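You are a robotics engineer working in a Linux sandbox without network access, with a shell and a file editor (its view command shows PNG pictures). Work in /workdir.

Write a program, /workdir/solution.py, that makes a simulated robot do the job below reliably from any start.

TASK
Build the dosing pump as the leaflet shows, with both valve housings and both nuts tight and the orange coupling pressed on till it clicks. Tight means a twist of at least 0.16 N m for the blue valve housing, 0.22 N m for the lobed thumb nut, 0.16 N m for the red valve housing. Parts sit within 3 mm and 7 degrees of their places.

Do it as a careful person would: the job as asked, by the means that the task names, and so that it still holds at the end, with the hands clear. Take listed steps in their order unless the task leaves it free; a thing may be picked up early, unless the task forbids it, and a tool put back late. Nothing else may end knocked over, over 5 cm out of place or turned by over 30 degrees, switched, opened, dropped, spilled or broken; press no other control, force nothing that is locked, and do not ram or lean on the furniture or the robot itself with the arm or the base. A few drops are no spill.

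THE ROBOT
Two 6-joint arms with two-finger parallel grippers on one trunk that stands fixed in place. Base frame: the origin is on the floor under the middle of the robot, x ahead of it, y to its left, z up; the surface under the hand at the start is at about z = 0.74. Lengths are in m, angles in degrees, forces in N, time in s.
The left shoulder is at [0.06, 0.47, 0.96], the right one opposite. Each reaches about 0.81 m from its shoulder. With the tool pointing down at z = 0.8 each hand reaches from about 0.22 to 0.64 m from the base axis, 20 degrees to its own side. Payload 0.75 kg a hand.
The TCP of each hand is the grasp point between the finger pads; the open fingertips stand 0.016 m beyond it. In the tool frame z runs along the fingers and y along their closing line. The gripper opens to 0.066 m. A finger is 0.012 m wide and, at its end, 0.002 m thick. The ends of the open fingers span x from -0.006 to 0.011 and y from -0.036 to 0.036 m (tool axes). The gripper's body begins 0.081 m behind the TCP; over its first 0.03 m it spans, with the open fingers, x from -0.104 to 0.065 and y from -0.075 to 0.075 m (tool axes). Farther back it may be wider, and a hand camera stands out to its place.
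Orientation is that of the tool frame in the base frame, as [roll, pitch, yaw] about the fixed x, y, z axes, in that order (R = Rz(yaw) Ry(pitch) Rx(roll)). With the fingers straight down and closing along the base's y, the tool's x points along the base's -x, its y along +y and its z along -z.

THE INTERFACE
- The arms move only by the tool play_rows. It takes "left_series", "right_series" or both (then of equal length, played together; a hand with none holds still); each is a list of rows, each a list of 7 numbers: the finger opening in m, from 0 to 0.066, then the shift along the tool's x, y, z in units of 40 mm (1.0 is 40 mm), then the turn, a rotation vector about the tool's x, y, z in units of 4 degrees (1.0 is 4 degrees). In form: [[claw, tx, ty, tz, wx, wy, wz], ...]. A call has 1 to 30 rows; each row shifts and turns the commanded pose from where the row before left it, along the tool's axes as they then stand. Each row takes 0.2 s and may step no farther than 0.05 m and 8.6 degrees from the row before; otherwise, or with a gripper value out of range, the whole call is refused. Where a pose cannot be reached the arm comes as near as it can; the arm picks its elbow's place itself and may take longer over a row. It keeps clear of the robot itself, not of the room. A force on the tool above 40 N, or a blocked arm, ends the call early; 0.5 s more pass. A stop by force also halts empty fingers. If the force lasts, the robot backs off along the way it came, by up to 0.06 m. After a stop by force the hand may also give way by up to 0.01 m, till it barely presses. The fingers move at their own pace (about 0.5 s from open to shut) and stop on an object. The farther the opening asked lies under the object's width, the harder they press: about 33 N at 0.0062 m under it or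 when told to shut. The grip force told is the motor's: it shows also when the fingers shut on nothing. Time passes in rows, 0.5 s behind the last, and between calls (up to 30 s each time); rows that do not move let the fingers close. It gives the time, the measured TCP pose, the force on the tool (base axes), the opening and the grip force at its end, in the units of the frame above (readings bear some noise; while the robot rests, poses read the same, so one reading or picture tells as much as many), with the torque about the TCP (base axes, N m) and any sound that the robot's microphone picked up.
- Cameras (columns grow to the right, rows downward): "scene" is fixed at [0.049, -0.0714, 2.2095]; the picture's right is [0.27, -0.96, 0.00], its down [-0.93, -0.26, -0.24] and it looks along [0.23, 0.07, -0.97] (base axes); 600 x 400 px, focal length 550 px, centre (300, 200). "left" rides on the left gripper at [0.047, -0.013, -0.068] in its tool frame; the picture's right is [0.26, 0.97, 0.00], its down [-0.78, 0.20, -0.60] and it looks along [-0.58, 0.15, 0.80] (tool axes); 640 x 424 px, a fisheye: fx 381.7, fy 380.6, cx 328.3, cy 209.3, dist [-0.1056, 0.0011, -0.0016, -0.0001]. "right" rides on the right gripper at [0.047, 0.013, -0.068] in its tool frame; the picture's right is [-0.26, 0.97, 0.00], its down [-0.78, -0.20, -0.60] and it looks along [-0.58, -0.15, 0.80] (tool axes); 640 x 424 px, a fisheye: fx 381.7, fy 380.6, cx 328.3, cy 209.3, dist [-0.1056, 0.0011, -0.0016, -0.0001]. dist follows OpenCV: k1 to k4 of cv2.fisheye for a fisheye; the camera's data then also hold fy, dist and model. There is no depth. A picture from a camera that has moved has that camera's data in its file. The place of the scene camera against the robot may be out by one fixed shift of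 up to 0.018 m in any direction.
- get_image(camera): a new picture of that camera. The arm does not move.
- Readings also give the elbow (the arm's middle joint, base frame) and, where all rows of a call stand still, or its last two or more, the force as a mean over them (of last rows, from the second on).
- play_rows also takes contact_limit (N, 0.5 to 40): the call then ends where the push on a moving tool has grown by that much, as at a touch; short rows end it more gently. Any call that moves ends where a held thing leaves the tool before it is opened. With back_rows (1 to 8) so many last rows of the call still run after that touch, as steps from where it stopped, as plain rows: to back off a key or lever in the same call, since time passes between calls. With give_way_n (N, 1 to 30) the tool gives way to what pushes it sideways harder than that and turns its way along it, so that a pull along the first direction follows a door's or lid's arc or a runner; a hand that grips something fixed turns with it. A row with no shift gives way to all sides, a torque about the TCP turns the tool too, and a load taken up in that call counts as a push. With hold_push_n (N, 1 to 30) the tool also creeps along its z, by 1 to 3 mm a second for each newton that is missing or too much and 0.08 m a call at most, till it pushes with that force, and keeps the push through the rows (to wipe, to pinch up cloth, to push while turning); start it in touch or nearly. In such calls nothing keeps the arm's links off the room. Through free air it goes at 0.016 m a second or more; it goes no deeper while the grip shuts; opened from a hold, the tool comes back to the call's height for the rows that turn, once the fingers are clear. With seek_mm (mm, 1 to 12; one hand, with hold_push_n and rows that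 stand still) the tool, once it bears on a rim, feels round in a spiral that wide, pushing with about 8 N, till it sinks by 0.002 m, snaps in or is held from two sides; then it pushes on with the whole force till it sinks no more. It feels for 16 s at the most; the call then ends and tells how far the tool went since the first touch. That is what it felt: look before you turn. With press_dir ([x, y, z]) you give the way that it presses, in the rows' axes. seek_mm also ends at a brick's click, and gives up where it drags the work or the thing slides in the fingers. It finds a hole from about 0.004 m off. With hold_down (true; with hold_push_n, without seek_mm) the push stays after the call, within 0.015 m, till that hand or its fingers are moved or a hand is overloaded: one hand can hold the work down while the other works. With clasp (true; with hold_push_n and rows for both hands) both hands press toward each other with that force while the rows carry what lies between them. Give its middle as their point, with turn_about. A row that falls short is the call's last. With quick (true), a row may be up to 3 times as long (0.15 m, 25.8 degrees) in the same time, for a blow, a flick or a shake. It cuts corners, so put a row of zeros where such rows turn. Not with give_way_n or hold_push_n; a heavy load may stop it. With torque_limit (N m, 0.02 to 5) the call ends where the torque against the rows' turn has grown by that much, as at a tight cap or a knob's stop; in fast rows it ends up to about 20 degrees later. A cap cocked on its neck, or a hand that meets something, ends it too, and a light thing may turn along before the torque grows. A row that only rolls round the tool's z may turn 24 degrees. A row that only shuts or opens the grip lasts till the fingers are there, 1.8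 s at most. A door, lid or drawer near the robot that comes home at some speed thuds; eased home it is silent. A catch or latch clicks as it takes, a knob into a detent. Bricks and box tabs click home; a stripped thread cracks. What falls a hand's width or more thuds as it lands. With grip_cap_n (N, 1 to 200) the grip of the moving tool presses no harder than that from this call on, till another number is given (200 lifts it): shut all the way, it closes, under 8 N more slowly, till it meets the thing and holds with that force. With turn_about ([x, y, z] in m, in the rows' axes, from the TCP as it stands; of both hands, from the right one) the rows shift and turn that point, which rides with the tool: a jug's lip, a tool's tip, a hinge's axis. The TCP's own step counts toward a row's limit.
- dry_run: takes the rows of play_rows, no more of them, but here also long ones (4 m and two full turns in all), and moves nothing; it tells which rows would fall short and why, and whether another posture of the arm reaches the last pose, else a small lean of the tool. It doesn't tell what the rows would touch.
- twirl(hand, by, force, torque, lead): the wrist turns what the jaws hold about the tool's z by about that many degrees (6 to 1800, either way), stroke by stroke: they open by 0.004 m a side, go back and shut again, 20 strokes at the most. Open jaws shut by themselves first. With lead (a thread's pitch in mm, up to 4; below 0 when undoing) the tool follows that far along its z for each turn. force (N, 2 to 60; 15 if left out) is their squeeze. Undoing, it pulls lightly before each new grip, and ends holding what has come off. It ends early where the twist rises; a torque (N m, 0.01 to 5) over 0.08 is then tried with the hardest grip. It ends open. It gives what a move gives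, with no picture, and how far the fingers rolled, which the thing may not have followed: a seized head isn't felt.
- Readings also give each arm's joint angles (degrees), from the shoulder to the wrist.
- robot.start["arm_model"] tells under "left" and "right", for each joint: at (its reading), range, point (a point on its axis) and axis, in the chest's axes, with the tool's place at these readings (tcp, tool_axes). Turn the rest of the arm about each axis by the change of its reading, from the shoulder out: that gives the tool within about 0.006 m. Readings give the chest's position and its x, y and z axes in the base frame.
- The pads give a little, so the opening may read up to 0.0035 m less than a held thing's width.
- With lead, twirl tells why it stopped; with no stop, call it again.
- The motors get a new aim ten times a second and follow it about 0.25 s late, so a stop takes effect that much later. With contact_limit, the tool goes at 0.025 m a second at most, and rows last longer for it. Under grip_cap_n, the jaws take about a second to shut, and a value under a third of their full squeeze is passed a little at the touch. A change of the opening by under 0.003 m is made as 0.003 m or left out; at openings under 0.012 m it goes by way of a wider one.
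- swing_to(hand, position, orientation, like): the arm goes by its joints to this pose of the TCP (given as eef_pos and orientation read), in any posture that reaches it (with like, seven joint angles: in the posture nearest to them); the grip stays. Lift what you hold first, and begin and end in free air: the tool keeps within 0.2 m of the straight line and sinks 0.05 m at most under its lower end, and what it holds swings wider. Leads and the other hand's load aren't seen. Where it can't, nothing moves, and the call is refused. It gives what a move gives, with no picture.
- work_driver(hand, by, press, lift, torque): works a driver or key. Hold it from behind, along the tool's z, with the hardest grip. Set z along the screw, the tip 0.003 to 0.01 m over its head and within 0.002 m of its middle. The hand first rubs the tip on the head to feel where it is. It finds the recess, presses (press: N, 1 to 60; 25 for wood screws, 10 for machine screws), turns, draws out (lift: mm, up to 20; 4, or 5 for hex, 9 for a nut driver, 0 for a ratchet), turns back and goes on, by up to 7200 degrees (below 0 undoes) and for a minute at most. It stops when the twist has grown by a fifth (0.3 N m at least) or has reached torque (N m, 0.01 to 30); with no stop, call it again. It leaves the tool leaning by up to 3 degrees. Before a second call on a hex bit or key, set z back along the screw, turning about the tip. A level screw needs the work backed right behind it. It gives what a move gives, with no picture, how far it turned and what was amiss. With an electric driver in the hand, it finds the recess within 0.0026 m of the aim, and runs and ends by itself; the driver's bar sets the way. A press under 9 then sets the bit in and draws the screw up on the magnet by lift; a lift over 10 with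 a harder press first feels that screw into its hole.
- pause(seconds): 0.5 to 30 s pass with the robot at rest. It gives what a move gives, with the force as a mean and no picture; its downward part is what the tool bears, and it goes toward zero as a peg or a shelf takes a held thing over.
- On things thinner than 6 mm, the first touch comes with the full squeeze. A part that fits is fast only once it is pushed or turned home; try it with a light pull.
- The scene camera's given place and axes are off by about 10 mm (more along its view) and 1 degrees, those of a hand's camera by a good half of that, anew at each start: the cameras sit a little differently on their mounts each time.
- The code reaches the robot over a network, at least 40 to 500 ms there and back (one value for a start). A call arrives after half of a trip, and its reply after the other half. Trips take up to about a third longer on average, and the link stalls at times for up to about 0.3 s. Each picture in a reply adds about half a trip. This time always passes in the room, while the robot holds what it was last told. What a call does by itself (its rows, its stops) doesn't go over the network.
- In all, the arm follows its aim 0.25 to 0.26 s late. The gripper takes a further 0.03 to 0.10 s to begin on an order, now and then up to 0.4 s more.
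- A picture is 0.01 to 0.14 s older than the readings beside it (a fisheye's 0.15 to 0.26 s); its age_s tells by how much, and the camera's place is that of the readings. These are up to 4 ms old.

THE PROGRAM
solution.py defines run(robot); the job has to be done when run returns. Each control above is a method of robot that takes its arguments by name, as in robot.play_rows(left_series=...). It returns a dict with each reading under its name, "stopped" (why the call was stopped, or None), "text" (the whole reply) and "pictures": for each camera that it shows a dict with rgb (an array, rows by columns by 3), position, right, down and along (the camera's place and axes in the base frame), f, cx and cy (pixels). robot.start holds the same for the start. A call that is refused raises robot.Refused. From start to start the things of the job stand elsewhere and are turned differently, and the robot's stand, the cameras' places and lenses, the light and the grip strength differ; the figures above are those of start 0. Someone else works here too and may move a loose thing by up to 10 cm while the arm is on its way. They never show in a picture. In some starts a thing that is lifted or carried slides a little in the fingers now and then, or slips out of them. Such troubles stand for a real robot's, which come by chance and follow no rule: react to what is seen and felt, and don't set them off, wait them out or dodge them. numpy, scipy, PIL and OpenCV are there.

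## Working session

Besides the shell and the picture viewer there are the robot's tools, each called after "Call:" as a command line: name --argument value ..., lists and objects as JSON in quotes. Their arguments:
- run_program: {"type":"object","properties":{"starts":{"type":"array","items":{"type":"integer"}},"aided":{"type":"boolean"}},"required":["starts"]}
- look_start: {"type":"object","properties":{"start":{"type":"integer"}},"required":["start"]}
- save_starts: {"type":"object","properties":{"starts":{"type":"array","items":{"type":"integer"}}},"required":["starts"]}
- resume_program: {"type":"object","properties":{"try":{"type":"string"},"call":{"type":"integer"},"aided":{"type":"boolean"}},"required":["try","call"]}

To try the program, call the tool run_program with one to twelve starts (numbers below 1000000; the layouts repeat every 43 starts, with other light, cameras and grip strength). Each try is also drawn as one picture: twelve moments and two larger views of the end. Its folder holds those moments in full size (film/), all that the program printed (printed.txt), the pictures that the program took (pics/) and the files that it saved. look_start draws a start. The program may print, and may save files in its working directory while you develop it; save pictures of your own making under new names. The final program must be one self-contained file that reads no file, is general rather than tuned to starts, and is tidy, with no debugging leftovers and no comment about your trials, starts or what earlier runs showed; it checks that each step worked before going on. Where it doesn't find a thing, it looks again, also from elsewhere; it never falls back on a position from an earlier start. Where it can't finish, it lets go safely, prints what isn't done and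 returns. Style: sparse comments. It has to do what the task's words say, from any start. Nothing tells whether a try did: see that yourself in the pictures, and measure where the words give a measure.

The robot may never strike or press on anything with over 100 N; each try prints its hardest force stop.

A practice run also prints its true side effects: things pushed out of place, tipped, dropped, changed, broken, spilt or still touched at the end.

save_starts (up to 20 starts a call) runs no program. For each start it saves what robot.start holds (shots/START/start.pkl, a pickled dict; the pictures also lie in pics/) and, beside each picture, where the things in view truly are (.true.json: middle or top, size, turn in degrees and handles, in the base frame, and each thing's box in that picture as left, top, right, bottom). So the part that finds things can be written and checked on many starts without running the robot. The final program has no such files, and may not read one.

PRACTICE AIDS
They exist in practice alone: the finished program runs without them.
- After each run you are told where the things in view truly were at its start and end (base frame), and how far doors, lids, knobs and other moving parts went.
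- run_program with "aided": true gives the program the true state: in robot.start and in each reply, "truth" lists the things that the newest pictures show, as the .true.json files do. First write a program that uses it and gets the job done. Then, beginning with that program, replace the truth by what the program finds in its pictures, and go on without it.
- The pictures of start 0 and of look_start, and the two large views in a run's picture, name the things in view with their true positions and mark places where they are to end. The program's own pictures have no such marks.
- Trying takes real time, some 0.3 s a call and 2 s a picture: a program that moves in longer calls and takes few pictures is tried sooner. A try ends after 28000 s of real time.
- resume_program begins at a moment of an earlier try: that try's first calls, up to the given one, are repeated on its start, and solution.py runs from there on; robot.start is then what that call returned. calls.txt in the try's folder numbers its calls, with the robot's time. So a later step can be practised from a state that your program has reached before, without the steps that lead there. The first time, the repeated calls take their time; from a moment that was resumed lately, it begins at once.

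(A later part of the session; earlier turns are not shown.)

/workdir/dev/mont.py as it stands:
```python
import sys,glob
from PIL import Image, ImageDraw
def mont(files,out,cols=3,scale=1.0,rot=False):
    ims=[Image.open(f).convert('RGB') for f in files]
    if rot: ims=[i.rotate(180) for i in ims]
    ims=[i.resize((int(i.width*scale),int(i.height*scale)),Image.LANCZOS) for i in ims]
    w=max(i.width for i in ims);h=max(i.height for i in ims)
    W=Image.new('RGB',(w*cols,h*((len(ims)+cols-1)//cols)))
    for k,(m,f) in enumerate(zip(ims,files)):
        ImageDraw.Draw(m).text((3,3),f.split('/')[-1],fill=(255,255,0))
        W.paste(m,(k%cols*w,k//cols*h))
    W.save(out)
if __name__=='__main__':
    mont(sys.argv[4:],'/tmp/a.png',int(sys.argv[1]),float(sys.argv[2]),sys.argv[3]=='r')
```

```bash
cd /workdir; sed -n 283,490p src/h_job.py
```

```text
            if support < (0.25 if score > 0.6 else 0.36):
                snap('gone', view, self.bodies)
                self.lose(body)
                raise Trouble(f'the {NAMES[body.kind]} is no longer there')
            if length(gap(was, body.pose)[:2]) < 6:
                break
        goal = plain(body) @ move.grip
        body.tried.append((arm, goal[:3, :3]))
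        arm.approach(goal, move.pad)
        note('  approach', len(arm.trace), arm.trace[-1]); arm.trace = []
        if length(gap(arm.pose, goal)[:3]) > 5:
            raise Trouble(f'the fingers did not get round the {NAMES[body.kind]}')
        arm.grip(0, grip_cap_n=squeeze)
        view, was = self.look(arm), body.pose
        support = self.confirm(view, body, 3)
        arm.traced = Traced(view, body, self.around(body))
        arm.hold(body, view.tool)
        arm.first_grasp = arm.grasp
        note('  shut %.1f' % arm.opening, arm.reply[arm.name + '_gripper_force'], 'support %.2f' % support, gap(was, body.pose)[:2].round(1), apply(arm.grasp, [0, 0, GRIPS[body.kind][1]]).round(1))
        snap('shut', view, self.bodies)
        arm.rise(25)
        self.check_hold(arm)

    def check_hold(self, arm):
        """Finds how the held thing sits in the fingers now."""
        view, body = self.look(arm), arm.held
        if not grips(arm, body):
            snap('lost', view, self.bodies)
            raise Trouble(f'the {NAMES[body.kind]} is not in the fingers')
        hinge = frame(apply(view.tool, pad(body.kind)), rot_z(arm.azimuth) @ rot([np.arcsin(view.tool[2, 1]), 0, 0]))
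        most = body.shape.height - GRIPS[body.kind][1] + 4
        favour, support, body.pose = track(view, Body(body.kind, body.pose, arm.traced), self.around(body), hinge, most)
        d = gap(arm.grasp, inv(view.tool) @ body.pose)
        note('  hold %.1f' % arm.opening, 'n', len(arm.traced.P), 'support %.2f fav %.2f' % (support, favour), d[:3].round(1), (d[3:] / DEG).round(1), 'est lean %.1f foot' % (lean(body.pose) / DEG), body.pose[:3, 3].round(1))
        if favour > 0.33 or support < 0.5:
            snap('slid', view, self.bodies)
        arm.hold(body, view.tool)
        return view

    def let_go(self, arm, body):
        arm.held = None
        arm.relax()
        arm.grip(GRIPS[body.kind][0] + 9)

    def goal(self, arm, site):
        """The thing's pose at the site that suits the hand's grip on it, and how far short of it the fingers get."""
        for short in (0, 1.5, 3, 4.5, 6):
            cost, spin = site.best(arm, shifted(inv(arm.grasp), short * site.pose[2, :3]))
            if cost < np.inf:
                return site.pose @ frame(R=rot_z(spin)), short
        raise Trouble(f'the {NAMES[arm.held.kind]} sits badly in the fingers')

    def set_down(self, arm, site):
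        body, (goal, _) = arm.held, self.goal(arm, site)
        self.go(arm, shifted(goal, 25 * UP) @ inv(arm.grasp))
        view, there = self.check_hold(arm), Body(body.kind, goal)
        P = np.vstack([at_height(ring(r) + there.middle[:2], TABLE) for r in np.arange(6, body.shape.radius + 14, 4)])
        bare = view.pick(view.colour['mat'], view.project(P[view.shows(P, self.bodies)]))
        note('  bare %.2f of %d' % (bare.mean() if len(bare) else -1, len(bare)))
        if (~bare).sum() < 0.2 * len(bare) + 8:
            arm.approach(shifted(goal, UP) @ inv(arm.grasp), arm.grasp[:3, 3], 2.5); arm.trace = []
            arm.press(1, rows=3)
        note('  touch', where(self, arm, goal))
        off = gap(goal, arm.pose @ arm.grasp)[:3]
        if off[2] > 6:
            snap('taken', view, self.bodies)
            self.taken.append(there)
            arm.rise(25)
            raise Trouble(f'the place for the {NAMES[body.kind]} is not free')
        body.pose = shifted(goal, off * [1, 1, 0])
        self.let_go(arm, body)
        arm.rise(hover(body.kind, body.pose))

    def put_back(self, arm):
        body = arm.held
        room = Room(self.ground, self.around(body) + self.taken)
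        for site in sum(open_sites(room, body, body.middle, [arm.side]), []):
            if site.best(arm, shifted(inv(arm.grasp), 4 * site.pose[2, :3]))[0] < 30:
                return self.set_down(arm, site)
        raise Trouble(f'no room to put the {NAMES[body.kind]} down')

    def drag_base(self, shift):
        boss = Body('boss', self.spot(0, DECK))
        for _ in range(4):
            site = self.start(boss, self.room())
            if not self.unblock(site):
                break
        move = Move(self.arms, site, site)
        if move.cost == np.inf:
            raise Trouble('the base cannot be gripped')
        arm, (width, _, squeeze) = move.arm, GRIPS['boss']
        for _ in range(2):
            self.go(arm, shifted(self.spot(0, DECK) @ move.grip, 30 * UP), width + 16)
            if self.find_base(arm, self.look(arm)):
                break
        arm.approach(self.spot(0, DECK) @ move.grip, move.pad); arm.trace = []
        arm.grip(0, grip_cap_n=squeeze)
        start = arm.pose
        if grips(arm, boss):
            arm.tow(shift)
        note('DRAG', shift.round(), arm.name, arm.opening, gap(start, arm.pose)[:3].round(1), arm.force)
        self.move_base(shifted(self.base.pose, gap(start, arm.pose)[:3] * [1, 1, 0]))
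        self.let_go(arm, boss)
        arm.rise(30)
        self.find_base(arm, self.look(arm))

    # Choosing what to take, and making room

    def foreseen(self, kind):
        """The parts on the base as they will be when the things of this kind have been fitted."""
        return [Body(k, self.spot(y, STEPS[k][1])) for k in KINDS[:KINDS.index(kind) + 1] for y in self.todo[k]]

    def site(self, kind, y, room):
        _, home, _, clear = STEPS[kind]
        return Site(kind, self.spot(y, home), room, clear - home)

    def start(self, body, room):
        return Site(body.kind, plain(body), room, shunned=body.tried)

    def ease(self, body, others):
        return self.start(body, Room(self.ground, others)).ease(self.arms)

    def ease_at(self, body, kind):
        """How hard the thing will be to get at during the step for this kind."""
        waiting = [b for b in self.loose if b is not body and KINDS.index(b.kind) >= KINDS.index(kind)]
        return self.ease(body, waiting + self.around(*self.loose) + self.foreseen(kind))

    def relay(self, body, move):
        note('RELAY', body.kind, move.arm.name, 'cost %.1f' % move.cost, 'at', body.middle.round(), 'to', move.site.pose[:3, 3].round(), 'lean %.0f' % (lean(move.site.pose) / DEG))
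        self.pick(body, move)
        self.set_down(move.arm, move.site)
        body.tried = []

    def stow(self, body, *shunned):
        """Moves a thing to an open place, neither before the base nor by the shunned; tells whether there was a way."""
        goal = self.site(body.kind, STEPS[body.kind][0][0], self.room(*self.loose, *self.fitted))
        kept_free = [Body('base', self.origin @ frame((-x, 0, 0))) for x in (0, 60, 120)]
        room = Room(self.ground, self.bodies + self.foreseen(body.kind) + kept_free + list(shunned))
        move = first_move(self.arms, body, self.start(body, self.room(body)), goal, room, False)
        if move:
            self.relay(body, move)
        return move is not None

    def unblock(self, site, *without):
        """Moves the loose thing that is most in the hand's way at a site; tells whether one was."""
        def ease(*gone):
            return site.among(self.room(*without, *gone)).ease(self.arms)

        now = ease()
        if now < 13 or not ease(*self.loose) < now - 4:
            return False
        near = sorted((b for b in self.loose if b not in without), key=lambda b: length(b.middle - site.pose[:3, 3]))[:6]
        near.sort(key=lambda b: (ease(b), -ease(*(other for other in self.loose if other is not b))))
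        return any(self.stow(b) for b in near[:3])

    def make_way(self, body):
        """Moves a neighbour, or else the bare base, that keeps the hand from a thing."""
        if self.ease(body, self.around(*self.loose)) < np.inf:
            return self.unblock(self.start(body, self.room(body)), body)
        if not self.todo['seal']:
            return False
        options, bench = [], Room(self.ground, [body])
        for size, angle in product((20, 35, 50, 65), np.arange(90, 271, 22.5) * DEG):
            shift = size * rot_z(angle)[:, 0]
            way = [Body('base', shifted(self.base.pose, t * shift)) for t in (0.5, 1)]
            if not bench.meets(way):
                swept = Room(np.zeros_like(self.ground), way)
                blockers = [b for b in self.loose if b is not body and swept.meets([b])]
                cost = self.ease(body, way[1:] + self.fitted) + size / 20 + 3 * len(blockers)
                options.append((cost, shift, way, blockers))
        cost, shift, way, blockers = min(options, key=front, default=(np.inf, None, None, None))
        if cost == np.inf or not all(self.stow(b, *way) for b in blockers):
            return False
        self.drag_base(shift)
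        self.stow(body)
        return True

    def clear_ahead(self, kind):
        """Moves the parts to open places that would be hard to get at once the pump has grown by this step."""
        for body in list(self.loose):
            for _ in range(3):
                if self.ease_at(body, body.kind) < 13:
                    break
                now = self.ease(body, self.around(body))
                if any(self.ease_at(body, k) < now - 1 for k in KINDS[KINDS.index(kind):KINDS.index(body.kind) + 1]):
                    break
                if self.stow(body) or now < np.inf or not self.make_way(body):
                    break
        back = gap(self.base.pose, self.origin)[:3] * [1, 1, 0]
        if length(back) > 36 and self.todo['seal']:
            self.drag_base(back - 25 * unit(back))

    def fetch(self, kind):
        """Picks up a thing of this kind, handing it across the bench if need be; tells the move and its place."""
        places = self.todo[kind]
        for _ in range(8):
            if not any(b.kind == kind for b in self.loose):
                self.loose.append(self.look_for(kind, self.base.middle, self.bodies))
            stock = [b for b in self.loose if b.kind == kind]
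            starts, sites = [self.start(b, self.room(b)) for b in stock], [self.site(kind, y, self.room(*stock)) for y in places]
            cost = np.array([[min(Move(self.arms, start, site).cost, 25) for site in sites] for start in starts])
            i, j = min(zip(*linear_sum_assignment(cost)), key=lambda pair: cost[pair])
            body = stock[i]
            if cost[i, j] > 14 and self.unblock(sites[j], body):
                continue
            move = first_move(self.arms, body, starts[i], sites[j], self.room(body))
            if move is None:
                if not self.make_way(body):
```

```bash
cd /workdir; cat src/b_shapes.py; cat dev/wrap.py; cat dev/m.py
```

```text
# ---------------------------------------------------------------- shapes

def ring(r, y=0.0, lobes=0.0, n=40):
    a = np.arange(n) * 2 * np.pi / n
    r = r + lobes * np.cos(5 * a)
    return np.c_[r * np.cos(a), y + r * np.sin(a)]


def oblong(x, y):
    return np.array([[x, y], [-x, y], [-x, -y], [x, -y]], float)


def at_height(poly, z):
    return np.c_[poly, np.full(len(poly), float(z))]


class Prism:
    def __init__(self, poly, z0, z1, bevel=0.3):
        self.poly, self.z0, self.z1, self.bevel = poly, z0, z1, bevel
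        along = unit(np.roll(poly, -1, 0) - poly)
        self.normal = np.c_[along[:, 1], -along[:, 0]]
        self.offset = (self.normal * poly).sum(1)
        self.outward = unit(self.normal + np.roll(self.normal, 1, 0))
        self.corners = np.vstack([at_height(poly, z0), at_height(poly, z1)])

    def edges(self, eye):
        front = self.normal @ eye[:2] > self.offset
        out = []
        for z, bevel, whole in ((self.z0 + 0.3, 0.3, eye[2] < self.z0), (self.z1 - self.bevel, self.bevel, eye[2] > self.z1)):
            p = at_height(self.poly - bevel * self.outward, z)
            out.append(np.stack([p, np.roll(p, -1, 0)], 1)[front | whole])
        if self.z1 - self.z0 < 4.5:
            return out[1:]
        limb = self.poly[front != np.roll(front, 1)]
        return out + [np.stack([at_height(limb, self.z0 + 1), at_height(limb, self.z1 - 1)], 1)]

    def hides(self, eye, P, margin):
        normal = np.vstack([at_height(self.normal, 0), UP, -UP])
        room = np.r_[self.offset, self.z1, -self.z0] + margin - P @ normal.T
        rate = (eye - P) @ normal.T
        t = room / np.where(abs(rate) < 1e-9, 1e-9, rate)
        return np.where(rate < 0, t, 0).max(1).clip(0) < np.where(rate >= 0, t, 1).min(1).clip(None, 1)


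class Shape:
    """Upright prisms, with the rims of holes and other marks as closed lines."""

    def __init__(self, prisms, marks=(), ball=0.0):
        self.prisms, self.marks, self.ball = prisms, list(marks), ball
        self.corners = np.vstack([p.corners for p in prisms])
        self.height = self.corners[:, 2].max()
        self.radius = length(self.corners[:, :2]).max()
        self.area = cv2.contourArea(cv2.convexHull(np.float32(self.corners @ rot_y(0.5)[:2].T)))

    def edges(self, eye):
        if self.ball:
            d = eye - self.ball * UP
            rim = at_height(ring(self.ball), 0) @ (rot_z(heading(d)) @ rot_y(np.arccos(unit(d)[2]))).T
            rim += self.ball * UP
            return np.stack([rim, np.roll(rim, -1, 0)], 1)
        out = [e for p in self.prisms for e in p.edges(eye)]
        return np.vstack(out + [np.stack([m, np.roll(m, -1, 0)], 1) for m in self.marks])

    def hides(self, eye, P, margin):
        return np.any([p.hides(eye, P, margin) for p in self.prisms], 0)

    def outline(self, eye, step):
        """Points and directions along the edges that show from the eye."""
        P, along = sample(self.edges(eye), step)
        if self.ball:
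            return P, along
        seen = ~self.hides(eye, P + 1.5 * unit(eye - P), -0.3)
        return P[seen], along[seen]


def sample(edges, step):
    d = edges[:, 1] - edges[:, 0]
    size = length(d)
    end = np.cumsum(size)
    s = np.arange(step / 2, end[-1], step)
    i = np.searchsorted(end, s)
    return edges[i, 1] - d[i] * ((end[i] - s) / size[i])[:, None], unit(d[i])


def turned(*steps, bores=(0, 0)):
    """A round shape from its steps (radius, bottom, top, bevel), and the bores in its top and its foot."""
    prisms = [Prism(ring(r), *rest) for r, *rest in steps]
    return Shape(prisms, [at_height(ring(r), z) for r, z in zip(bores, (prisms[-1].z1, 0)) if r])


def label(y):
    return np.array([[-30.1, y + s * 18.3, z] for s, z in ((1, 5.3), (1, 24), (-1, 24), (-1, 5.3))])


PORT_Y, ROD_Y, DECK, PORT_TOP, BOSS_TOP, ROD_TOP = 102.4, 48.1, 27.0, 40.3, 42.0, 149.3

SHAPES = {
    'base': Shape([Prism(oblong(30, 128.3), 3.5, DECK), Prism(ring(16.7), DECK, BOSS_TOP, 1)]
                  + [Prism(ring(15.8, s * PORT_Y), DECK, PORT_TOP, 1) for s in (1, -1)]
                  + [Prism(ring(3.8, s * ROD_Y, n=16), DECK, ROD_TOP, 1) for s in (1, -1)],
                  [at_height(ring(5.5), BOSS_TOP), label(104.8), label(-104.8)]),
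    'boss': turned((16.7, 0, BOSS_TOP - DECK)),
    'seat': turned((12.2, 0, 16.2), (8.6, 15.8, 20.4), bores=(0, 4.8)),
    'bore': turned((5, 2.2, 3)),
    'ball': Shape([Prism(ring(5), 0, 16), Prism(ring(7.7), 4, 12)], ball=7.9),
    'cage': turned((12.1, 0, 23.3), bores=(4.2, 9.1)),
    'blue': turned((20.9, 0, 44.7), (17.6, 47, 50.4), bores=(0, 17.3)),
    'red': turned((20.9, 0, 44.7), (17.6, 47, 50.4), (5, 50.4, 68), bores=(0, 17.3)),
    'seal': turned((22.5, 0, 7.5, 0.4), bores=(17.2, 0)),
    'barrel': turned((21.5, 0, 74.5), bores=(17.7, 17.7)),
    'piston': turned((16.7, 0, 19), (5.8, 19, 119.5), (4.2, 119.5, 131)),
    'gland': turned((16.5, 0, 7.7), (21.8, 7.7, 15.7), (11.8, 15.7, 34.2), bores=(6.2, 6.2)),
    'yoke': Shape([Prism(oblong(21.2, 64.2), 0, 10)],
                  [at_height(ring(r, y), 10) for r, y in ((12.4, 0), (4.5, ROD_Y), (4.5, -ROD_Y))]),
    'spacer': turned((10.1, 0, 11.3), bores=(4.6, 4.6)),
    'nut': Shape([Prism(ring(8.6), 0, 12.5), Prism(ring(15.3, lobes=1.4), 12.5, 24, 0.5)], [at_height(ring(4.5), 0)]),
    'sleeve': turned((11, 0, 22.2), bores=(6.4, 6.4)),
    'coupling': turned((11, 0, 12), (6.9, 12, 18.2), (11, 18.2, 26.3, 1), bores=(0, 4.7)),
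}

# A finger in tool axes, with y counted outward from its tip, as two convex pieces.
FINGER = [np.array([[x, y, z] for z, xs, ys in piece for x in xs for y in ys], float) for piece in (
    ((16, (-1, 10), (0, 1.5)), (-42, (-26, 21), (3, 21))),
    ((-42, (-26, 21), (3, 21)), (-50, (-31, 27), (3.5, 23)), (-62, (-33, 27), (4, 25)), (-80, (-26, 20), (5, 25))))]


def on_finger(P, side, opening):
    return (P + [0, opening / 2, 0]) * [1, side, 1]


class Body:
    def __init__(self, kind, pose, shape=None):
        self.kind, self.pose, self.shape = kind, pose, shape or SHAPES[kind]
        self.turned, self.tight, self.tried = 0.0, False, []

    @property
    def middle(self):
        return apply(self.pose, self.shape.height / 2 * UP)


def joined(base, parts):
    """One shape for the base and the parts that stand on it."""
    prisms, marks = list(base.shape.prisms), list(base.shape.marks)
    for part in parts:
        p = apply(inv(base.pose), part.pose[:3, 3])
        prisms += [Prism(q.poly + p[:2], q.z0 + p[2], q.z1 + p[2], q.bevel) for q in part.shape.prisms]
        marks += [mark + p for mark in part.shape.marks]
    return Shape(prisms, marks)


import pickle,os,json,time
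np.set_printoptions(precision=2,suppress=True,linewidth=200)
LOG=open('log.txt','w')
class Proxy:
    def __init__(s,r,n=0): s.r=r; s.n=n; s.start=r.start; s.Refused=r.Refused; s.t=0; s.truth=None
    def __getattr__(s,k):
        f=getattr(s.r,k)
        def g(**kw):
            if time.time()>DEADLINE: raise SystemExit('out of time')
            s.n+=1; out=f(**kw); s.t=out.get('t',s.t); s.truth=out.get('truth',s.truth)
            if k=='get_image': TR.write(json.dumps([s.n,s.t,s.truth])+'\n'); TR.flush()
            if k!='dry_run':
                odd=[l[:230] for l in out['text'].split('\n') if l and not l.startswith(('left_','right_','t:','chest','truth','left joints','right joints','stops so far')) and k!='get_image']
                if odd: note('    >>',k,{a:b for a,b in kw.items() if 'series' not in a},' | '.join(odd))
            return out
        return g
PX=None
DEADLINE=float(open('/workdir/dev/deadline').read())
TR=open('truth.jsonl','w')
def note(*a): print(f'{PX.n:4d}',*a,file=LOG,flush=True)
def checkpoint(job,name):
    for a in job.arms: a.robot=None; a.reply={k:v for k,v in a.reply.items() if k!='pictures'}
    st=lambda b:(b.kind,b.pose,b.turned,b.tight)
    pickle.dump(dict(n=PX.n,job={k:v for k,v in job.__dict__.items() if k not in('arms','loose','fitted','base','missed','strays','taken')},loose=[st(b) for b in job.loose],fitted=[st(b) for b in job.fitted],base=st(job.base),
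        arms=[{**a.__dict__,'traced':None,'held':job.loose.index(a.held) if a.held else None} for a in job.arms]),open(f'ck_{name}.pkl','wb'))
    for a in job.arms: a.robot=PX
    note('CHECKPOINT',name,'t',PX.t,'clock',time.strftime('%H:%M:%S'),'cpu %.0f'%time.process_time())
def mkbody(s):
    b=Body(*s[:2])
    if len(s)>2: b.turned,b.tight=s[2:]
    return b
def restore(robot,path,n=None):
    global PX
    d=pickle.load(open(path,'rb')); PX=Proxy(robot,n or d['n']); job=Job.__new__(Job); job.__dict__.update(d['job']); job.missed=[]; job.strays=[]; job.taken=[]
    job.loose=[mkbody(b) for b in d['loose']]; job.fitted=[mkbody(b) for b in d['fitted']]; job.base=mkbody(d['base']); job.arms=[]
    for s in d['arms']:
        a=Arm.__new__(Arm); a.__dict__.update(s); a.robot=PX; a.held=None if s['held'] is None else job.loose[s['held']]; job.arms.append(a)
    if 'todo' not in d['job']:
        job.todo={k:[y for y in s[0] if not any(b.kind==k and abs((inv(job.base.pose)@b.pose)[1,3]-y)<10 for b in job.fitted)] for k,s in STEPS.items()}
        for b in job.fitted:
            z=RESTS.get(b.kind,STEPS[b.kind][1]); b.pose=shifted(b.pose,(job.base.pose[2,3]+z-b.pose[2,3])*UP)
    return job
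def fresh(robot):
    global PX
    PX=Proxy(robot); note('START clock',time.strftime('%H:%M:%S')); return Job(PX)
def where(job,arm,goal):
    g=gap(goal,arm.pose@arm.grasp); return f'off {g[:3].round(1)} tilt {(g[3:]/DEG).round(1)} F {arm.force} t {PX.t}'
def draw(view,bodies):
    im=view.rgb.copy()
    for b in bodies:
        if not view.within(view.project(b.middle),-200): continue
        P,_=b.shape.outline(apply(inv(b.pose),view.eye),5*view.scale(b.middle)); P=apply(b.pose,P); P=P[view.shows(P,[x for x in bodies if x is not b])]
        for u in view.project(P): cv2.circle(im,tuple(np.int32(np.round(u))),0,(255,0,255),-1)
    return im
def snap(name,view,bodies): cv2.imwrite(f'o_{PX.n:04d}_{name}.jpg',draw(view,bodies)[::-1,::-1,::-1],[cv2.IMWRITE_JPEG_QUALITY,92])
LONG={'valve seat':'seat','valve ball':'ball','ball cage':'cage','brass spacer':'spacer','barrel seal':'seal','pump barrel':'barrel','pump piston':'piston','rod gland':'gland','pump yoke':'yoke','stroke sleeve':'sleeve','blue valve housing':'blue','red valve housing':'red','lobed thumb nut':'nut','rod coupling':'coupling','pump block':'base'}
def truth(job):
    if PX.truth:
        b=job.base.pose[:3,3]
        note('  TRUTH',*[f"{LONG.get(t['name'],t['name'])} {(np.array(t['centre'][:2])*1000-b[:2]).round()} z{t['foot_top_z'][0]*1000-740:.0f} t{t['tilt']};" for t in PX.truth if abs(t['centre'][0]*1000-b[0])<35 and abs(t['centre'][1]*1000-b[1])<135])
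SEEN=[0]
def stage(job,name):
    if PX.n>SEEN[0] and PX.t: truth(job); checkpoint(job,name)
    SEEN[0]=PX.n
def run(robot):
    main(fresh(robot))
```

```bash
cd /workdir; cat src/g_plan.py; cat dev/t_nut.py; cat dev/t_nut2.py; cat dev/rp.py
```

```text
# ---------------------------------------------------------------- planning

SCREWED = ('blue', 'red', 'nut')
TILTS = np.arange(7) * 7.2 * DEG
AZIMUTHS = np.arange(-180, 180, 12) * DEG
SEAL_WALL, TIP = 19.9, np.array([4.5, 0, 16])
# kind: width where it is gripped, height of the pads above its foot, squeeze in N
GRIPS = {'seat': (24.4, 13.5, 25), 'ball': (16, 9, 12), 'cage': (24.2, 15, 16), 'blue': (41.5, 33, 25),
         'red': (41.5, 33, 25), 'seal': (5.3, 4, 15), 'barrel': (43, 58, 18), 'piston': (11.7, 102, 30),
         'gland': (23.6, 25, 25), 'yoke': (42.4, 5, 30), 'spacer': (20.2, 5.5, 22), 'nut': (33.6, 18, 40),
         'sleeve': (22, 12, 20), 'coupling': (22, 11, 33), 'boss': (33.4, 8.5, 33)}


def plain(body):
    """The thing's pose, less the turn of a nut's lobes."""
    return frame(body.pose[:3, 3]) if body.kind == 'nut' and lean(body.pose) < 0.5 else body.pose


def pad(kind, pitch=0.0):
    """The middle of the grip in the tool's axes; for what is screwed it lies on the wrist's axis."""
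    if kind == 'seal':
        return np.array([7.0 * (pitch >= 0), 0, 14])
    if abs(pitch) > 45 * DEG and kind in SCREWED:
        return np.array([4.0, 0, 10])
    return np.array([0.5 if kind in SCREWED else 4.0 if pitch >= 0 else 1.5, 0, 12])


def gripping(kind, pitch, aside=0.0):
    """The tool's pose in a thing's own axes, with the fingers pitched against its axis."""
    axes, middle = pointing(np.pi / 2 * (kind == 'yoke'), pitch), pad(kind, pitch)
    below, height = (middle - PAD_CORNERS) @ axes[2], GRIPS[kind][1]
    if kind == 'piston' and abs(pitch) > 55 * DEG:
        height = 65
    elif abs(pitch) > 90 * DEG:
        height = min(height, SHAPES[kind].height - 2 + below.min())
    height = max(height, (9.5 if kind == 'seat' else 2) + below.max())
    return frame(np.array([0, aside, height]) - axes @ middle, axes)


def grasp_pose(body, azimuth, tilt):
    return frame(body.pose[:3, 3], rot_z(azimuth)) @ gripping(body.kind, tilt)


def grips_of(kind):
    """The pitches and offsets with which a thing may be gripped."""
    pitches = np.r_[np.arange(-25, 25) * 7.2, 46.8, 54] * DEG
    return list(product(pitches, (SEAL_WALL, -SEAL_WALL) if kind == 'seal' else (0,)))


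def hover(kind, pose):
    """How far above the grasp the fingertips are well clear of the thing."""
    shape, height = SHAPES[kind], max(GRIPS[kind][1], 6)
    return 26 + (shape.radius if is_lying(pose) else shape.height - height if pose[2, 2] > 0 else height)


def pose_cost(arm, T, room, points, rise):
    """How awkward it is to come down onto T from so far above."""
    if T[2, 2] > -0.35 or abs(T[2, 1]) > 0.45:
        return np.inf
    low = arm.solve(T)
    high = None if low is None else arm.solve(shifted(T, rise * UP))
    if high is None or apply(T, points)[:, 2].min() < TABLE + 1.5:
        return np.inf
    kept = room.clearance(T, points)
    if kept < 3:
        return np.inf
    both = np.array([low, high]) / DEG
    tight = (np.maximum(45 - both[:, 2].min(), 0) / 12) ** 2 + (np.maximum(28 - both[:, 4].min(), 0) / 9) ** 2
    tight += (np.maximum(both[:, 4].max() - 108, 0) / 9) ** 2 + (np.maximum(abs(both[0, 5]) - 130, 0) / 25) ** 2
    return 22 / kept + tight + (abs(both[:, 3]).max() / 55) ** 2 + abs(both[0, 5]) / 250


class Site:
    """A pose in which a thing is taken or set down; lift is how far above it the way is clear of all."""

    def __init__(self, kind, pose, room, lift=None, shunned=()):
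        self.kind, self.pose, self.room, self.shunned, self.on_base = kind, pose, room, shunned, lift is not None
        self.rise = lift + 22 if self.on_base else hover(kind, pose)
        self.points = hand_points(min(GRIPS[kind][0] + (8 if self.on_base else 20), OPEN))
        self.tables = {}

    def among(self, room):
        site = copy(self)
        site.room, site.tables = room, {}
        return site

    def best(self, arm, grip):
        """The cost and the best way round, for a tool that lies at grip in the thing's axes."""
        spins = (0, np.pi) if self.kind == 'yoke' else AZIMUTHS
        tools = [self.pose @ frame(R=rot_z(spin)) @ grip for spin in spins]
        costs = np.array([pose_cost(arm, T, self.room, self.points, self.rise) for T in tools])
        for other, axes in self.shunned:
            costs += [3 * (other is arm and length(rotvec(T[:3, :3] @ axes.T)) < 0.6) for T in tools]
        if self.on_base and self.kind in SCREWED:
            ahead = np.array([np.roll(costs, k) for k in range(12)])
            costs = ahead[:5].max(0) + 0.25 * (np.maximum.accumulate(ahead) > 12).sum(0)
        T = tools[costs.argmin()]
        slant = ((np.pi - lean(T)) / (40 * DEG)) ** 2 + (T[2, 1] / 0.3) ** 2 + (max(T[2, 0], 0) / 0.4) ** 2
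        return costs.min() + slant, spins[costs.argmin()]

    def table(self, arm):
        """The cost and the best way round for each grip."""
        if arm not in self.tables:
            self.tables[arm] = np.array([self.best(arm, gripping(self.kind, *grip)) for grip in grips_of(self.kind)])
        return self.tables[arm]

    def ease(self, arms):
        """The cost of the best grip, or of the first that is good enough."""
        least = np.inf
        for grip, arm in product(sorted(grips_of(self.kind), key=lambda grip: abs(grip[0] - 0.2)), arms):
            least = min(least, self.best(arm, gripping(self.kind, *grip))[0])
            if least < 9:
                break
        return least


class Move:
    """The best arm and grip to bring a thing from one site to another."""

    def __init__(self, arms, start, site):
        costs = np.array([start.table(arm)[:, 0] + (1.5 if site.on_base else 1) * site.table(arm)[:, 0] for arm in arms])
        a, k = np.unravel_index(costs.argmin(), costs.shape)
        self.cost, self.arm, self.site = costs[a, k], arms[a], site
        pitch, aside = grips_of(site.kind)[k]
        self.grip = frame(R=rot_z(start.table(self.arm)[k, 1])) @ gripping(site.kind, pitch, aside)
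        self.pad = pad(site.kind, pitch)


def free_spots(room, body, toward, sides):
    """Open places on the bench that suit the arms on these sides and the way on toward a point."""
    space = cv2.distanceTransform(np.uint8(room.maps[0] == TABLE), cv2.DIST_L2, 5) * CELL - body.shape.radius
    P = np.mgrid[230:640:8, -420:421:8].reshape(2, -1).T.astype(float)
    P = P[space[cell(P)] > 16]
    cost = 60 / np.minimum(space[cell(P)], 60) + length(P - toward[:2]) / 400
    for side in sides:
        cost += (np.maximum(length(P - [60, np.copysign(470, side)]) - 470, 0) / 70) ** 2
    spots = []
    for p in P[np.argsort(cost)]:
        if all(length(p - other) > 60 for other in spots):
            spots.append(p)
            yield p


def open_sites(room, body, toward, sides):
    """Sites on the bench at which the thing could stand, and those at which it could lie."""
    spots = list(islice(free_spots(room, body, toward, sides), 5))
    yaws = np.arange(0, 180, 45 if body.kind == 'yoke' else 180) * DEG
    return ([Site(body.kind, standing(p, yaw), room) for p in spots for yaw in yaws],
            [Site(body.kind, lying(body.kind, p, yaw * DEG), room) for p in spots[:3] for yaw in range(0, 360, 45)])


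def first_move(arms, body, start, goal, room, direct=True):
    """The first of the moves that bring a thing to the goal, by way of open places in the room if need be."""
    best = Move(arms, start, goal)
    if direct and best.cost < 14:
        return best
    options, onward = [best] * direct, {goal: 0}
    for sites in open_sites(room, body, goal.pose[:3, 3], (body.middle[1], goal.pose[1, 3])):
        for site in sites + sites:
            onward[site] = min(Move(arms, site, to).cost * (1 if to is goal else 0.5) + cost + 5
                               for to, cost in onward.items() if to is not site)
        for site in sites:
            options.append(Move(arms, start, site))
            options[-1].cost = options[-1].cost / 2 + min(onward[site], np.inf if direct else 60)
        if min((move.cost for move in options), default=np.inf) < 27 or lean(body.pose) < 0.5:
            break
    return min((move for move in options if move.cost < np.inf), key=lambda move: move.cost, default=None)


def turnable(arm, body, tilt, room, azimuths):
    """The elbow's bend at each azimuth of the hand on a thing, or 0 where the hand cannot work."""
    points, bends = hand_points(GRIPS[body.kind][0] + 9), []
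    for T in (grasp_pose(body, azimuth, tilt) for azimuth in azimuths):
        q = arm.solve(T)
        bends.append(q[2] if pose_cost(arm, T, room, points, 20) < 12 and q[1] < 63 * DEG and q[2] > 32 * DEG else 0)
    return np.array(bends)


def first_stroke(arm, body, room):
    """How far the hand can turn the thing on from the grip it has."""
    free = turnable(arm, body, arm.tilt, room, arm.azimuth - np.arange(5, 200, 5) * DEG) > 0
    return max(np.cumprod(free).sum(), 8) * 5 * DEG


def strokes(arms, body, room):
    """The arms, tilts, first azimuths and angles with which the thing can be turned in one grip, best first."""
    found = []
    for arm in arms:
        around = heading(body.middle - arm.shoulder) + np.arange(120, -121, -5) * DEG
        for tilt in TILTS:
            bends = turnable(arm, body, tilt, room, around)
            runs, count = ndimage.label(bends)
            for run in (np.flatnonzero(runs == k + 1) for k in range(count)):
                steps, stretched = run[-1] + 1 - run, np.maximum(50 * DEG - bends[run], 0)
                worth = np.minimum(steps, 30 + steps / 4) / (1 + (tilt / (22 * DEG)) ** 2) / (1 + (stretched / (8 * DEG)) ** 2)
                first = around[run[worth.argmax()]]
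                found.append((worth.max(), arm, tilt, first, first - around[run[-1]]))
    return [f[1:] for f in sorted(found, key=front, reverse=True) if f[4] > 15 * DEG]


def press_pose(body, azimuth, tilt):
    """The shut fingertips on the thing's top."""
    axes = pointing(azimuth, tilt)
    return frame(apply(body.pose, body.shape.height * UP) - axes @ TIP, axes)


def best_press(arms, body, room):
    points = hand_points(0)
    cost, arm, way = min(((pose_cost(arm, press_pose(body, *way), room, points, 20) + (way[1] / (8 * DEG)) ** 2, arm, way)
                          for arm in arms for way in product(AZIMUTHS, TILTS[:5])), key=lambda c: c[0])
    if cost == np.inf:
        raise Trouble(f'no way to press on the {NAMES[body.kind]}')
    return arm, way


import glob,re,sys
for d in sorted(sum([glob.glob(f'/workdir/runs/{p}_start*') for p in sys.argv[1:]],[])):
    L=[re.sub(r' +',' ',l.strip()) for l in open(d+'/log.txt')]
    for i,l in enumerate(L):
        if ' MOVE nut' not in l: continue
        out=[]; res='?'
        for m in L[i+1:i+70]:
            if ' MOVE ' in m or 'RELAY' in m: break
            o=re.search(r'(approach|press|seek|started) (?:\w+ \d+ )?off \[ ?([^\]]*)\] tilt \[ ?(\S+) (\S+) [^\]]*\] F \[.* (\S+) ?\]',m)
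            if o: out.append(f'{o[1][:2]}({o[2].strip()})F{float(o[5]):.0f}')
            o=re.search(r'gauge nut.* z (\S+)(?: own (\S+))?',m)
            if o: res=f'z{o[1]} own {o[2]}'; break
            if 'TROUBLE' in m: res=m[13:50]; break
        print(d.split('/')[-1].replace('_start','/'),l.split()[0],l.split()[3][0],*out,res)
import glob,re,sys,json,numpy as np
np.set_printoptions(precision=1,suppress=True)
for d in sorted(sum([glob.glob(f'/workdir/runs/{p}_start*') for p in sys.argv[1:]],[])):
    L=[re.sub(r' +',' ',l.strip()) for l in open(d+'/log.txt')]
    T={t[0]:t[2] for t in map(json.loads,open(d+'/truth.jsonl'))}
    for i,l in enumerate(L):
        if ' MOVE nut' not in l: continue
        out=[]
        for m in L[i+1:i+70]:
            if ' MOVE ' in m or 'RELAY' in m or 'TROUBLE' in m: break
            n=int(m.split()[0])
            o=re.search(r'(press) off \[ ?([^\]]*)\]',m)
            if o: out.append(f'pr({o[2].strip()})')
            if ' hold ' in m and T.get(n):
                nuts=[t for t in T[n] if t['name']=='lobed thumb nut' and t['centre'][2]>0.86]; sp=[t for t in T[n] if t['name']=='brass spacer' and t['centre'][2]>0.86]
                y=re.search(r'fav \S+ \[ ?\S+ (\S+)',m)[1]; foot=np.array(re.search(r'foot \[(.*)\]',m)[1].split(),float)
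                if nuts and sp:
                    a=min(nuts,key=lambda t:np.hypot(*(np.array(t['centre'][:2])*1000-foot[:2]))); b=min(sp,key=lambda t:np.hypot(*(np.array(t['centre'][:2])*1000-foot[:2])))
                    g=(np.array(a['centre'])-b['centre'])*1000
                    if abs(g[:2]).max()<20: out.append(f"T[{g[0]:.0f} {g[1]:.0f} z{a['foot_top_z'][0]*1000-740:.0f} t{a['tilt']} y{y}]")
            o=re.search(r'gauge nut.* own (\S+)',m)
            if o: out.append('own '+o[1]); break
        print(d.split('/')[-1].replace('_start','/'),l.split()[0],*[o for o in out if not re.search(r'z1[6-9]',o)])
# replays pictures of a run
from fake import *
import json,glob,os,sol
class Run:
    def __init__(s,name):
        s.dir=f'/workdir/runs/{name}'
        pics=sorted([p for p in glob.glob(s.dir+'/pics/*.png') if not p.split('/')[-1].startswith('000')],key=lambda p:int(p.split('/')[-1].split('_')[0]))
        tr=[json.loads(l) for l in open(s.dir+'/truth.jsonl')]
        s.pic={t[0]:p for p,t in zip(pics,tr)}; s.truth={t[0]:t[2] for t in tr}
        s.cks=sorted((pickle.load(open(p,'rb')) for p in glob.glob(s.dir+'/ck_*.pkl')),key=lambda d:d['n'])
        s.log=[l.rstrip('\n') for l in open(s.dir+'/log.txt')]
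    def job(s,n,cls=Job):
        d=([c for c in s.cks if c['n']<=n] or s.cks[:1])[-1]; job=cls.__new__(cls); job.__dict__.update(pickle.loads(pickle.dumps(d['job']))); job.missed=[]; job.strays=[]; job.taken=[]
        job.loose=[Body(*b[:2]) for b in d['loose']]; job.fitted=[Body(*b[:2]) for b in d['fitted']]; job.base=Body(*d['base'][:2]); job.arms=[]
        for st in d['arms']:
            a=Arm.__new__(Arm); a.__dict__.update(st); a.held=None; job.arms.append(a)
        return job
    def view(s,job,n,opening=66):
        p=s.pic[n]; pic=json.load(open(p[:-4]+'.json')); pic['rgb']=cv2.imread(p)[...,::-1].copy(); arm=job.arms['right' in p.split('/')[-1]]
        arm.read=camera_frame(pic)@inv(arm.mount); arm.joints=arm.motor_joints(arm.read); arm.opening=opening
        return View(arm,pic)
```

```bash
cd /workdir; ls; ls runs 2>/dev/null | tail -30; cat dev/lg.sh; cat dev/tru.py; dev/lg.sh 046_start91 200 | awk '$1>=470' | head -80
```

```text
dev
pics
runs
shots
solution.py
src
src_034
src_041
start0
041_start53
041_start54
041_start57
041_start58
041_start59
041_start60
041_start61
041_start62
042_start0
042_start51
043_start43
043_start45
043_start48
043_start50
043_start54
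043_start56
044_start43
045_start43
046_start100
046_start102
046_start105
046_start87
046_start88
046_start90
046_start91
046_start93
046_start94
046_start96
046_start97
046_start99
#!/bin/bash
sed -e 's/.press_dir.: \[[^]]*\]//' -e 's/the commanded pose is now the measured one/REBASED/' -e 's/the \(left\|right\) tool went since the first touch/went/' -e 's/it sank and bears again, or is held from two sides/SANK/' -e 's/stopped in row \([0-9]*\) ([a-z]* hand)/stop\1/' -e 's/play_rows //' /workdir/runs/$1/log.txt | cut -c1-${2:-260}
import json,sys
run,lo,hi,*names=sys.argv[1:]
for l in open(f'/workdir/runs/{run}/truth.jsonl'):
    n,t,T=json.loads(l)
    if int(lo)<=n<=int(hi): print(n,*[f"{x['name'].split()[-1]} {[round(c*1000,1) for c in x['centre'][:2]]} z{x['foot_top_z'][0]*1000-740:.0f} t{x['tilt']};" for x in T if any(k in x['name'] for k in names)])
 470   approach 7 [ 0.6 -1.   2.2  1.1  1.  -0.1]
 472   stroke 84 [-4.7  3.3  4.1] [ 0.09 -0.09  0.21] 40.7
 476   base support 0.64 n 579 [0.2 0.1 0.1] z 0.7 yaw -0.3
 477   approach 2 [-0.  -0.9  2.5  1.4  0.8  0.1]
 479     >> {'torque_limit': 0.25} stop3: the torque grew by the amount asked; REBASED
 479   stroke 10 [ 1.3 -2.5 -1. ] [-0.04  0.17 -0.34] 41.0
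 481   tighten 11.7 [-8.7  7.3  2.5] [ 0.15 -0.3   0.62] 40.7
 483   tight True after 1119
 486   base support 0.73 n 582 [ 0.  -0.1  0.2] z 0.9 yaw -0.2
 486   gauge blue support 0.74 [-0.1  0.2  0.8] z 29.8 own 0.97
 486   TRUTH seat [  -2. -102.] z33 t0; ball [  -2. -102.] z48 t3; cage [  -2. -101.] z50 t0; seat [ -2. 102.] z33 t0; ball [ -2. 102.] z46 t13; cage [ -1. 102.] z50 t0; blue [ -2. 102.] z29 t0;
 486 CHECKPOINT blue t 708.6 clock 18:07:46 cpu 101
 486 RELAY red left cost 23.7 at [608. 132. 761.] to [392.  30. 761.] lean 90
 490   look red support 0.56 patch 0.84 [2.5 1.4] tilt 11 [-31.  61.  37.  -1.  67. -46.]
 494   approach 5 [ 1.4 -0.2  1.2  0.  -0.3 -0. ]
 496   shut 41.0 22.8 support 0.33 [ 0.4 -0.3] [3.9 0.5 8.8]
 499   hold 41.0 n 259 support 0.95 fav 0.33 [0.1 0.1 0.1] [ 0.  -0.2  0. ] est lean 89.7 foot [576.7 127.2 787.6]
 502   hold 41.0 n 259 support 0.87 fav 0.33 [ 0.1  0.1 -0. ] [-0.  0. -0.] est lean 91.2 foot [391.7  29.9 788.1]
 502   bare 0.29 of 14
 507   touch off [-0.3  0.   0.3] tilt [-0.3  0.1  0.1] F [ 0.  -2.1  3.1] t 742.2
 511 RELAY red left cost 16.6 at [367.   6. 761.] to [374.  76. 740.] lean 0
 515   look red support 0.61 patch 0.70 [-2.   1.7] tilt -33 [-69.  54.  56.  36.  77.  49.]
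 520   approach 6 [-0.2  0.2 -0.3  0.1 -0.1 -0.1]
 522   shut 41.4 22.6 support 0.53 [ 0.3 -0.3] [ 3.9  0.5 10.1]
 525   hold 41.4 n 165 support 0.99 fav 0.33 [-0.   0.2  0.1] [-0. -0.  0.] est lean 90.1 foot [388.8  33.  785. ]
 528   hold 41.4 n 165 support 0.85 fav 0.33 [-0.   0.2 -0.1] [-0.   0.1  0. ] est lean 1.1 foot [375.3  71.1 771.3]
 528   bare 0.71 of 28
 531   touch off [ 3.3 -2.8 19.9] tilt [-0.3 -1.4 -0.4] F [  3.6 -11.6   7.4] t 772.0
 533 TROUBLE the place for the red housing is not free
 538   hold 41.0 n 165 support 0.86 fav 0.49 [-3.   0.4 -3.2] [-0.   1.7  0.1] est lean 2.5 foot [343.8 167.6 772.5]
 538   bare 0.71 of 14
 540   touch off [ 2.2 -3.4 23.8] tilt [-0.9 -0.8  0.3] F [-3.4  0.4  3.6] t 788.2
 542 TROUBLE the place for the red housing is not free
 546   hold 41.0 n 165 support 0.90 fav 0.33 [-0.2  0.3 -0. ] [-0.  -0.   0.1] est lean 1.1 foot [457.3 294.2 772.3]
 546   bare 0.60 of 5
 549   touch off [ 1.9 -3.4 20.4] tilt [-1.4 -0.1  0.2] F [ 8.7 -3.2  5.6] t 797.5
 551 TROUBLE the place for the red housing is not free
 555   hold 41.0 n 165 support 0.86 fav 0.45 [-2.2  0.1 -2.1] [-0.   1.4  0. ] est lean 1.6 foot [423.  393.  770.5]
 555   bare 0.80 of 30
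 558   touch off [ 3.5 -0.3 17.6] tilt [-0.3 -0.7  0.4] F [4.4 0.9 5.5] t 806.8
 560 TROUBLE the place for the red housing is not free
 564   hold 40.7 n 165 support 0.87 fav 0.61 [-4.8  0.  -2.9] [ 0.   0.5 -0. ] est lean 1.2 foot [328.6 395.5 773.2]
 564   bare 0.87 of 60
 566   touch off [ 3.4 -0.2 23. ] tilt [ 0.2 -1.3  0.8] F [ 0.1 -0.3  1.6] t 814.7
 567 TROUBLE the place for the red housing is not free
 572   hold 40.7 n 165 support 0.89 fav 0.33 [-0.2  0.1  0. ] [-0.  -0.1  0. ] est lean 0.8 foot [544.8 314.1 770.9]
 572   bare 0.90 of 110
 575   touch off [ 3.8 -0.6 21.4] tilt [ 0.8 -0.9 -0.2] F [ 6.  -5.5  7.6] t 831.1
```

```bash
cd /workdir; python3 dev/tru.py 046_start91 486 580 red; ls runs/046_start91/o_04[89]* runs/046_start91/o_05*; python3 dev/mont.py 3 0.8 r runs/046_start91/o_0496_shut.jpg runs/046_start91/o_0522_shut.jpg runs/046_start91/o_05*taken.jpg runs/046_start91/o_05*slid.jpg
```

```text
486
490
496
499
502
515
522
525
528
538
546
555
564
572
runs/046_start91/o_0486_done.jpg
runs/046_start91/o_0496_shut.jpg
runs/046_start91/o_0522_shut.jpg
runs/046_start91/o_0531_taken.jpg
runs/046_start91/o_0538_slid.jpg
runs/046_start91/o_0540_taken.jpg
runs/046_start91/o_0549_taken.jpg
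runs/046_start91/o_0555_slid.jpg
runs/046_start91/o_0558_taken.jpg
runs/046_start91/o_0564_slid.jpg
runs/046_start91/o_0566_taken.jpg
runs/046_start91/o_0575_taken.jpg
```

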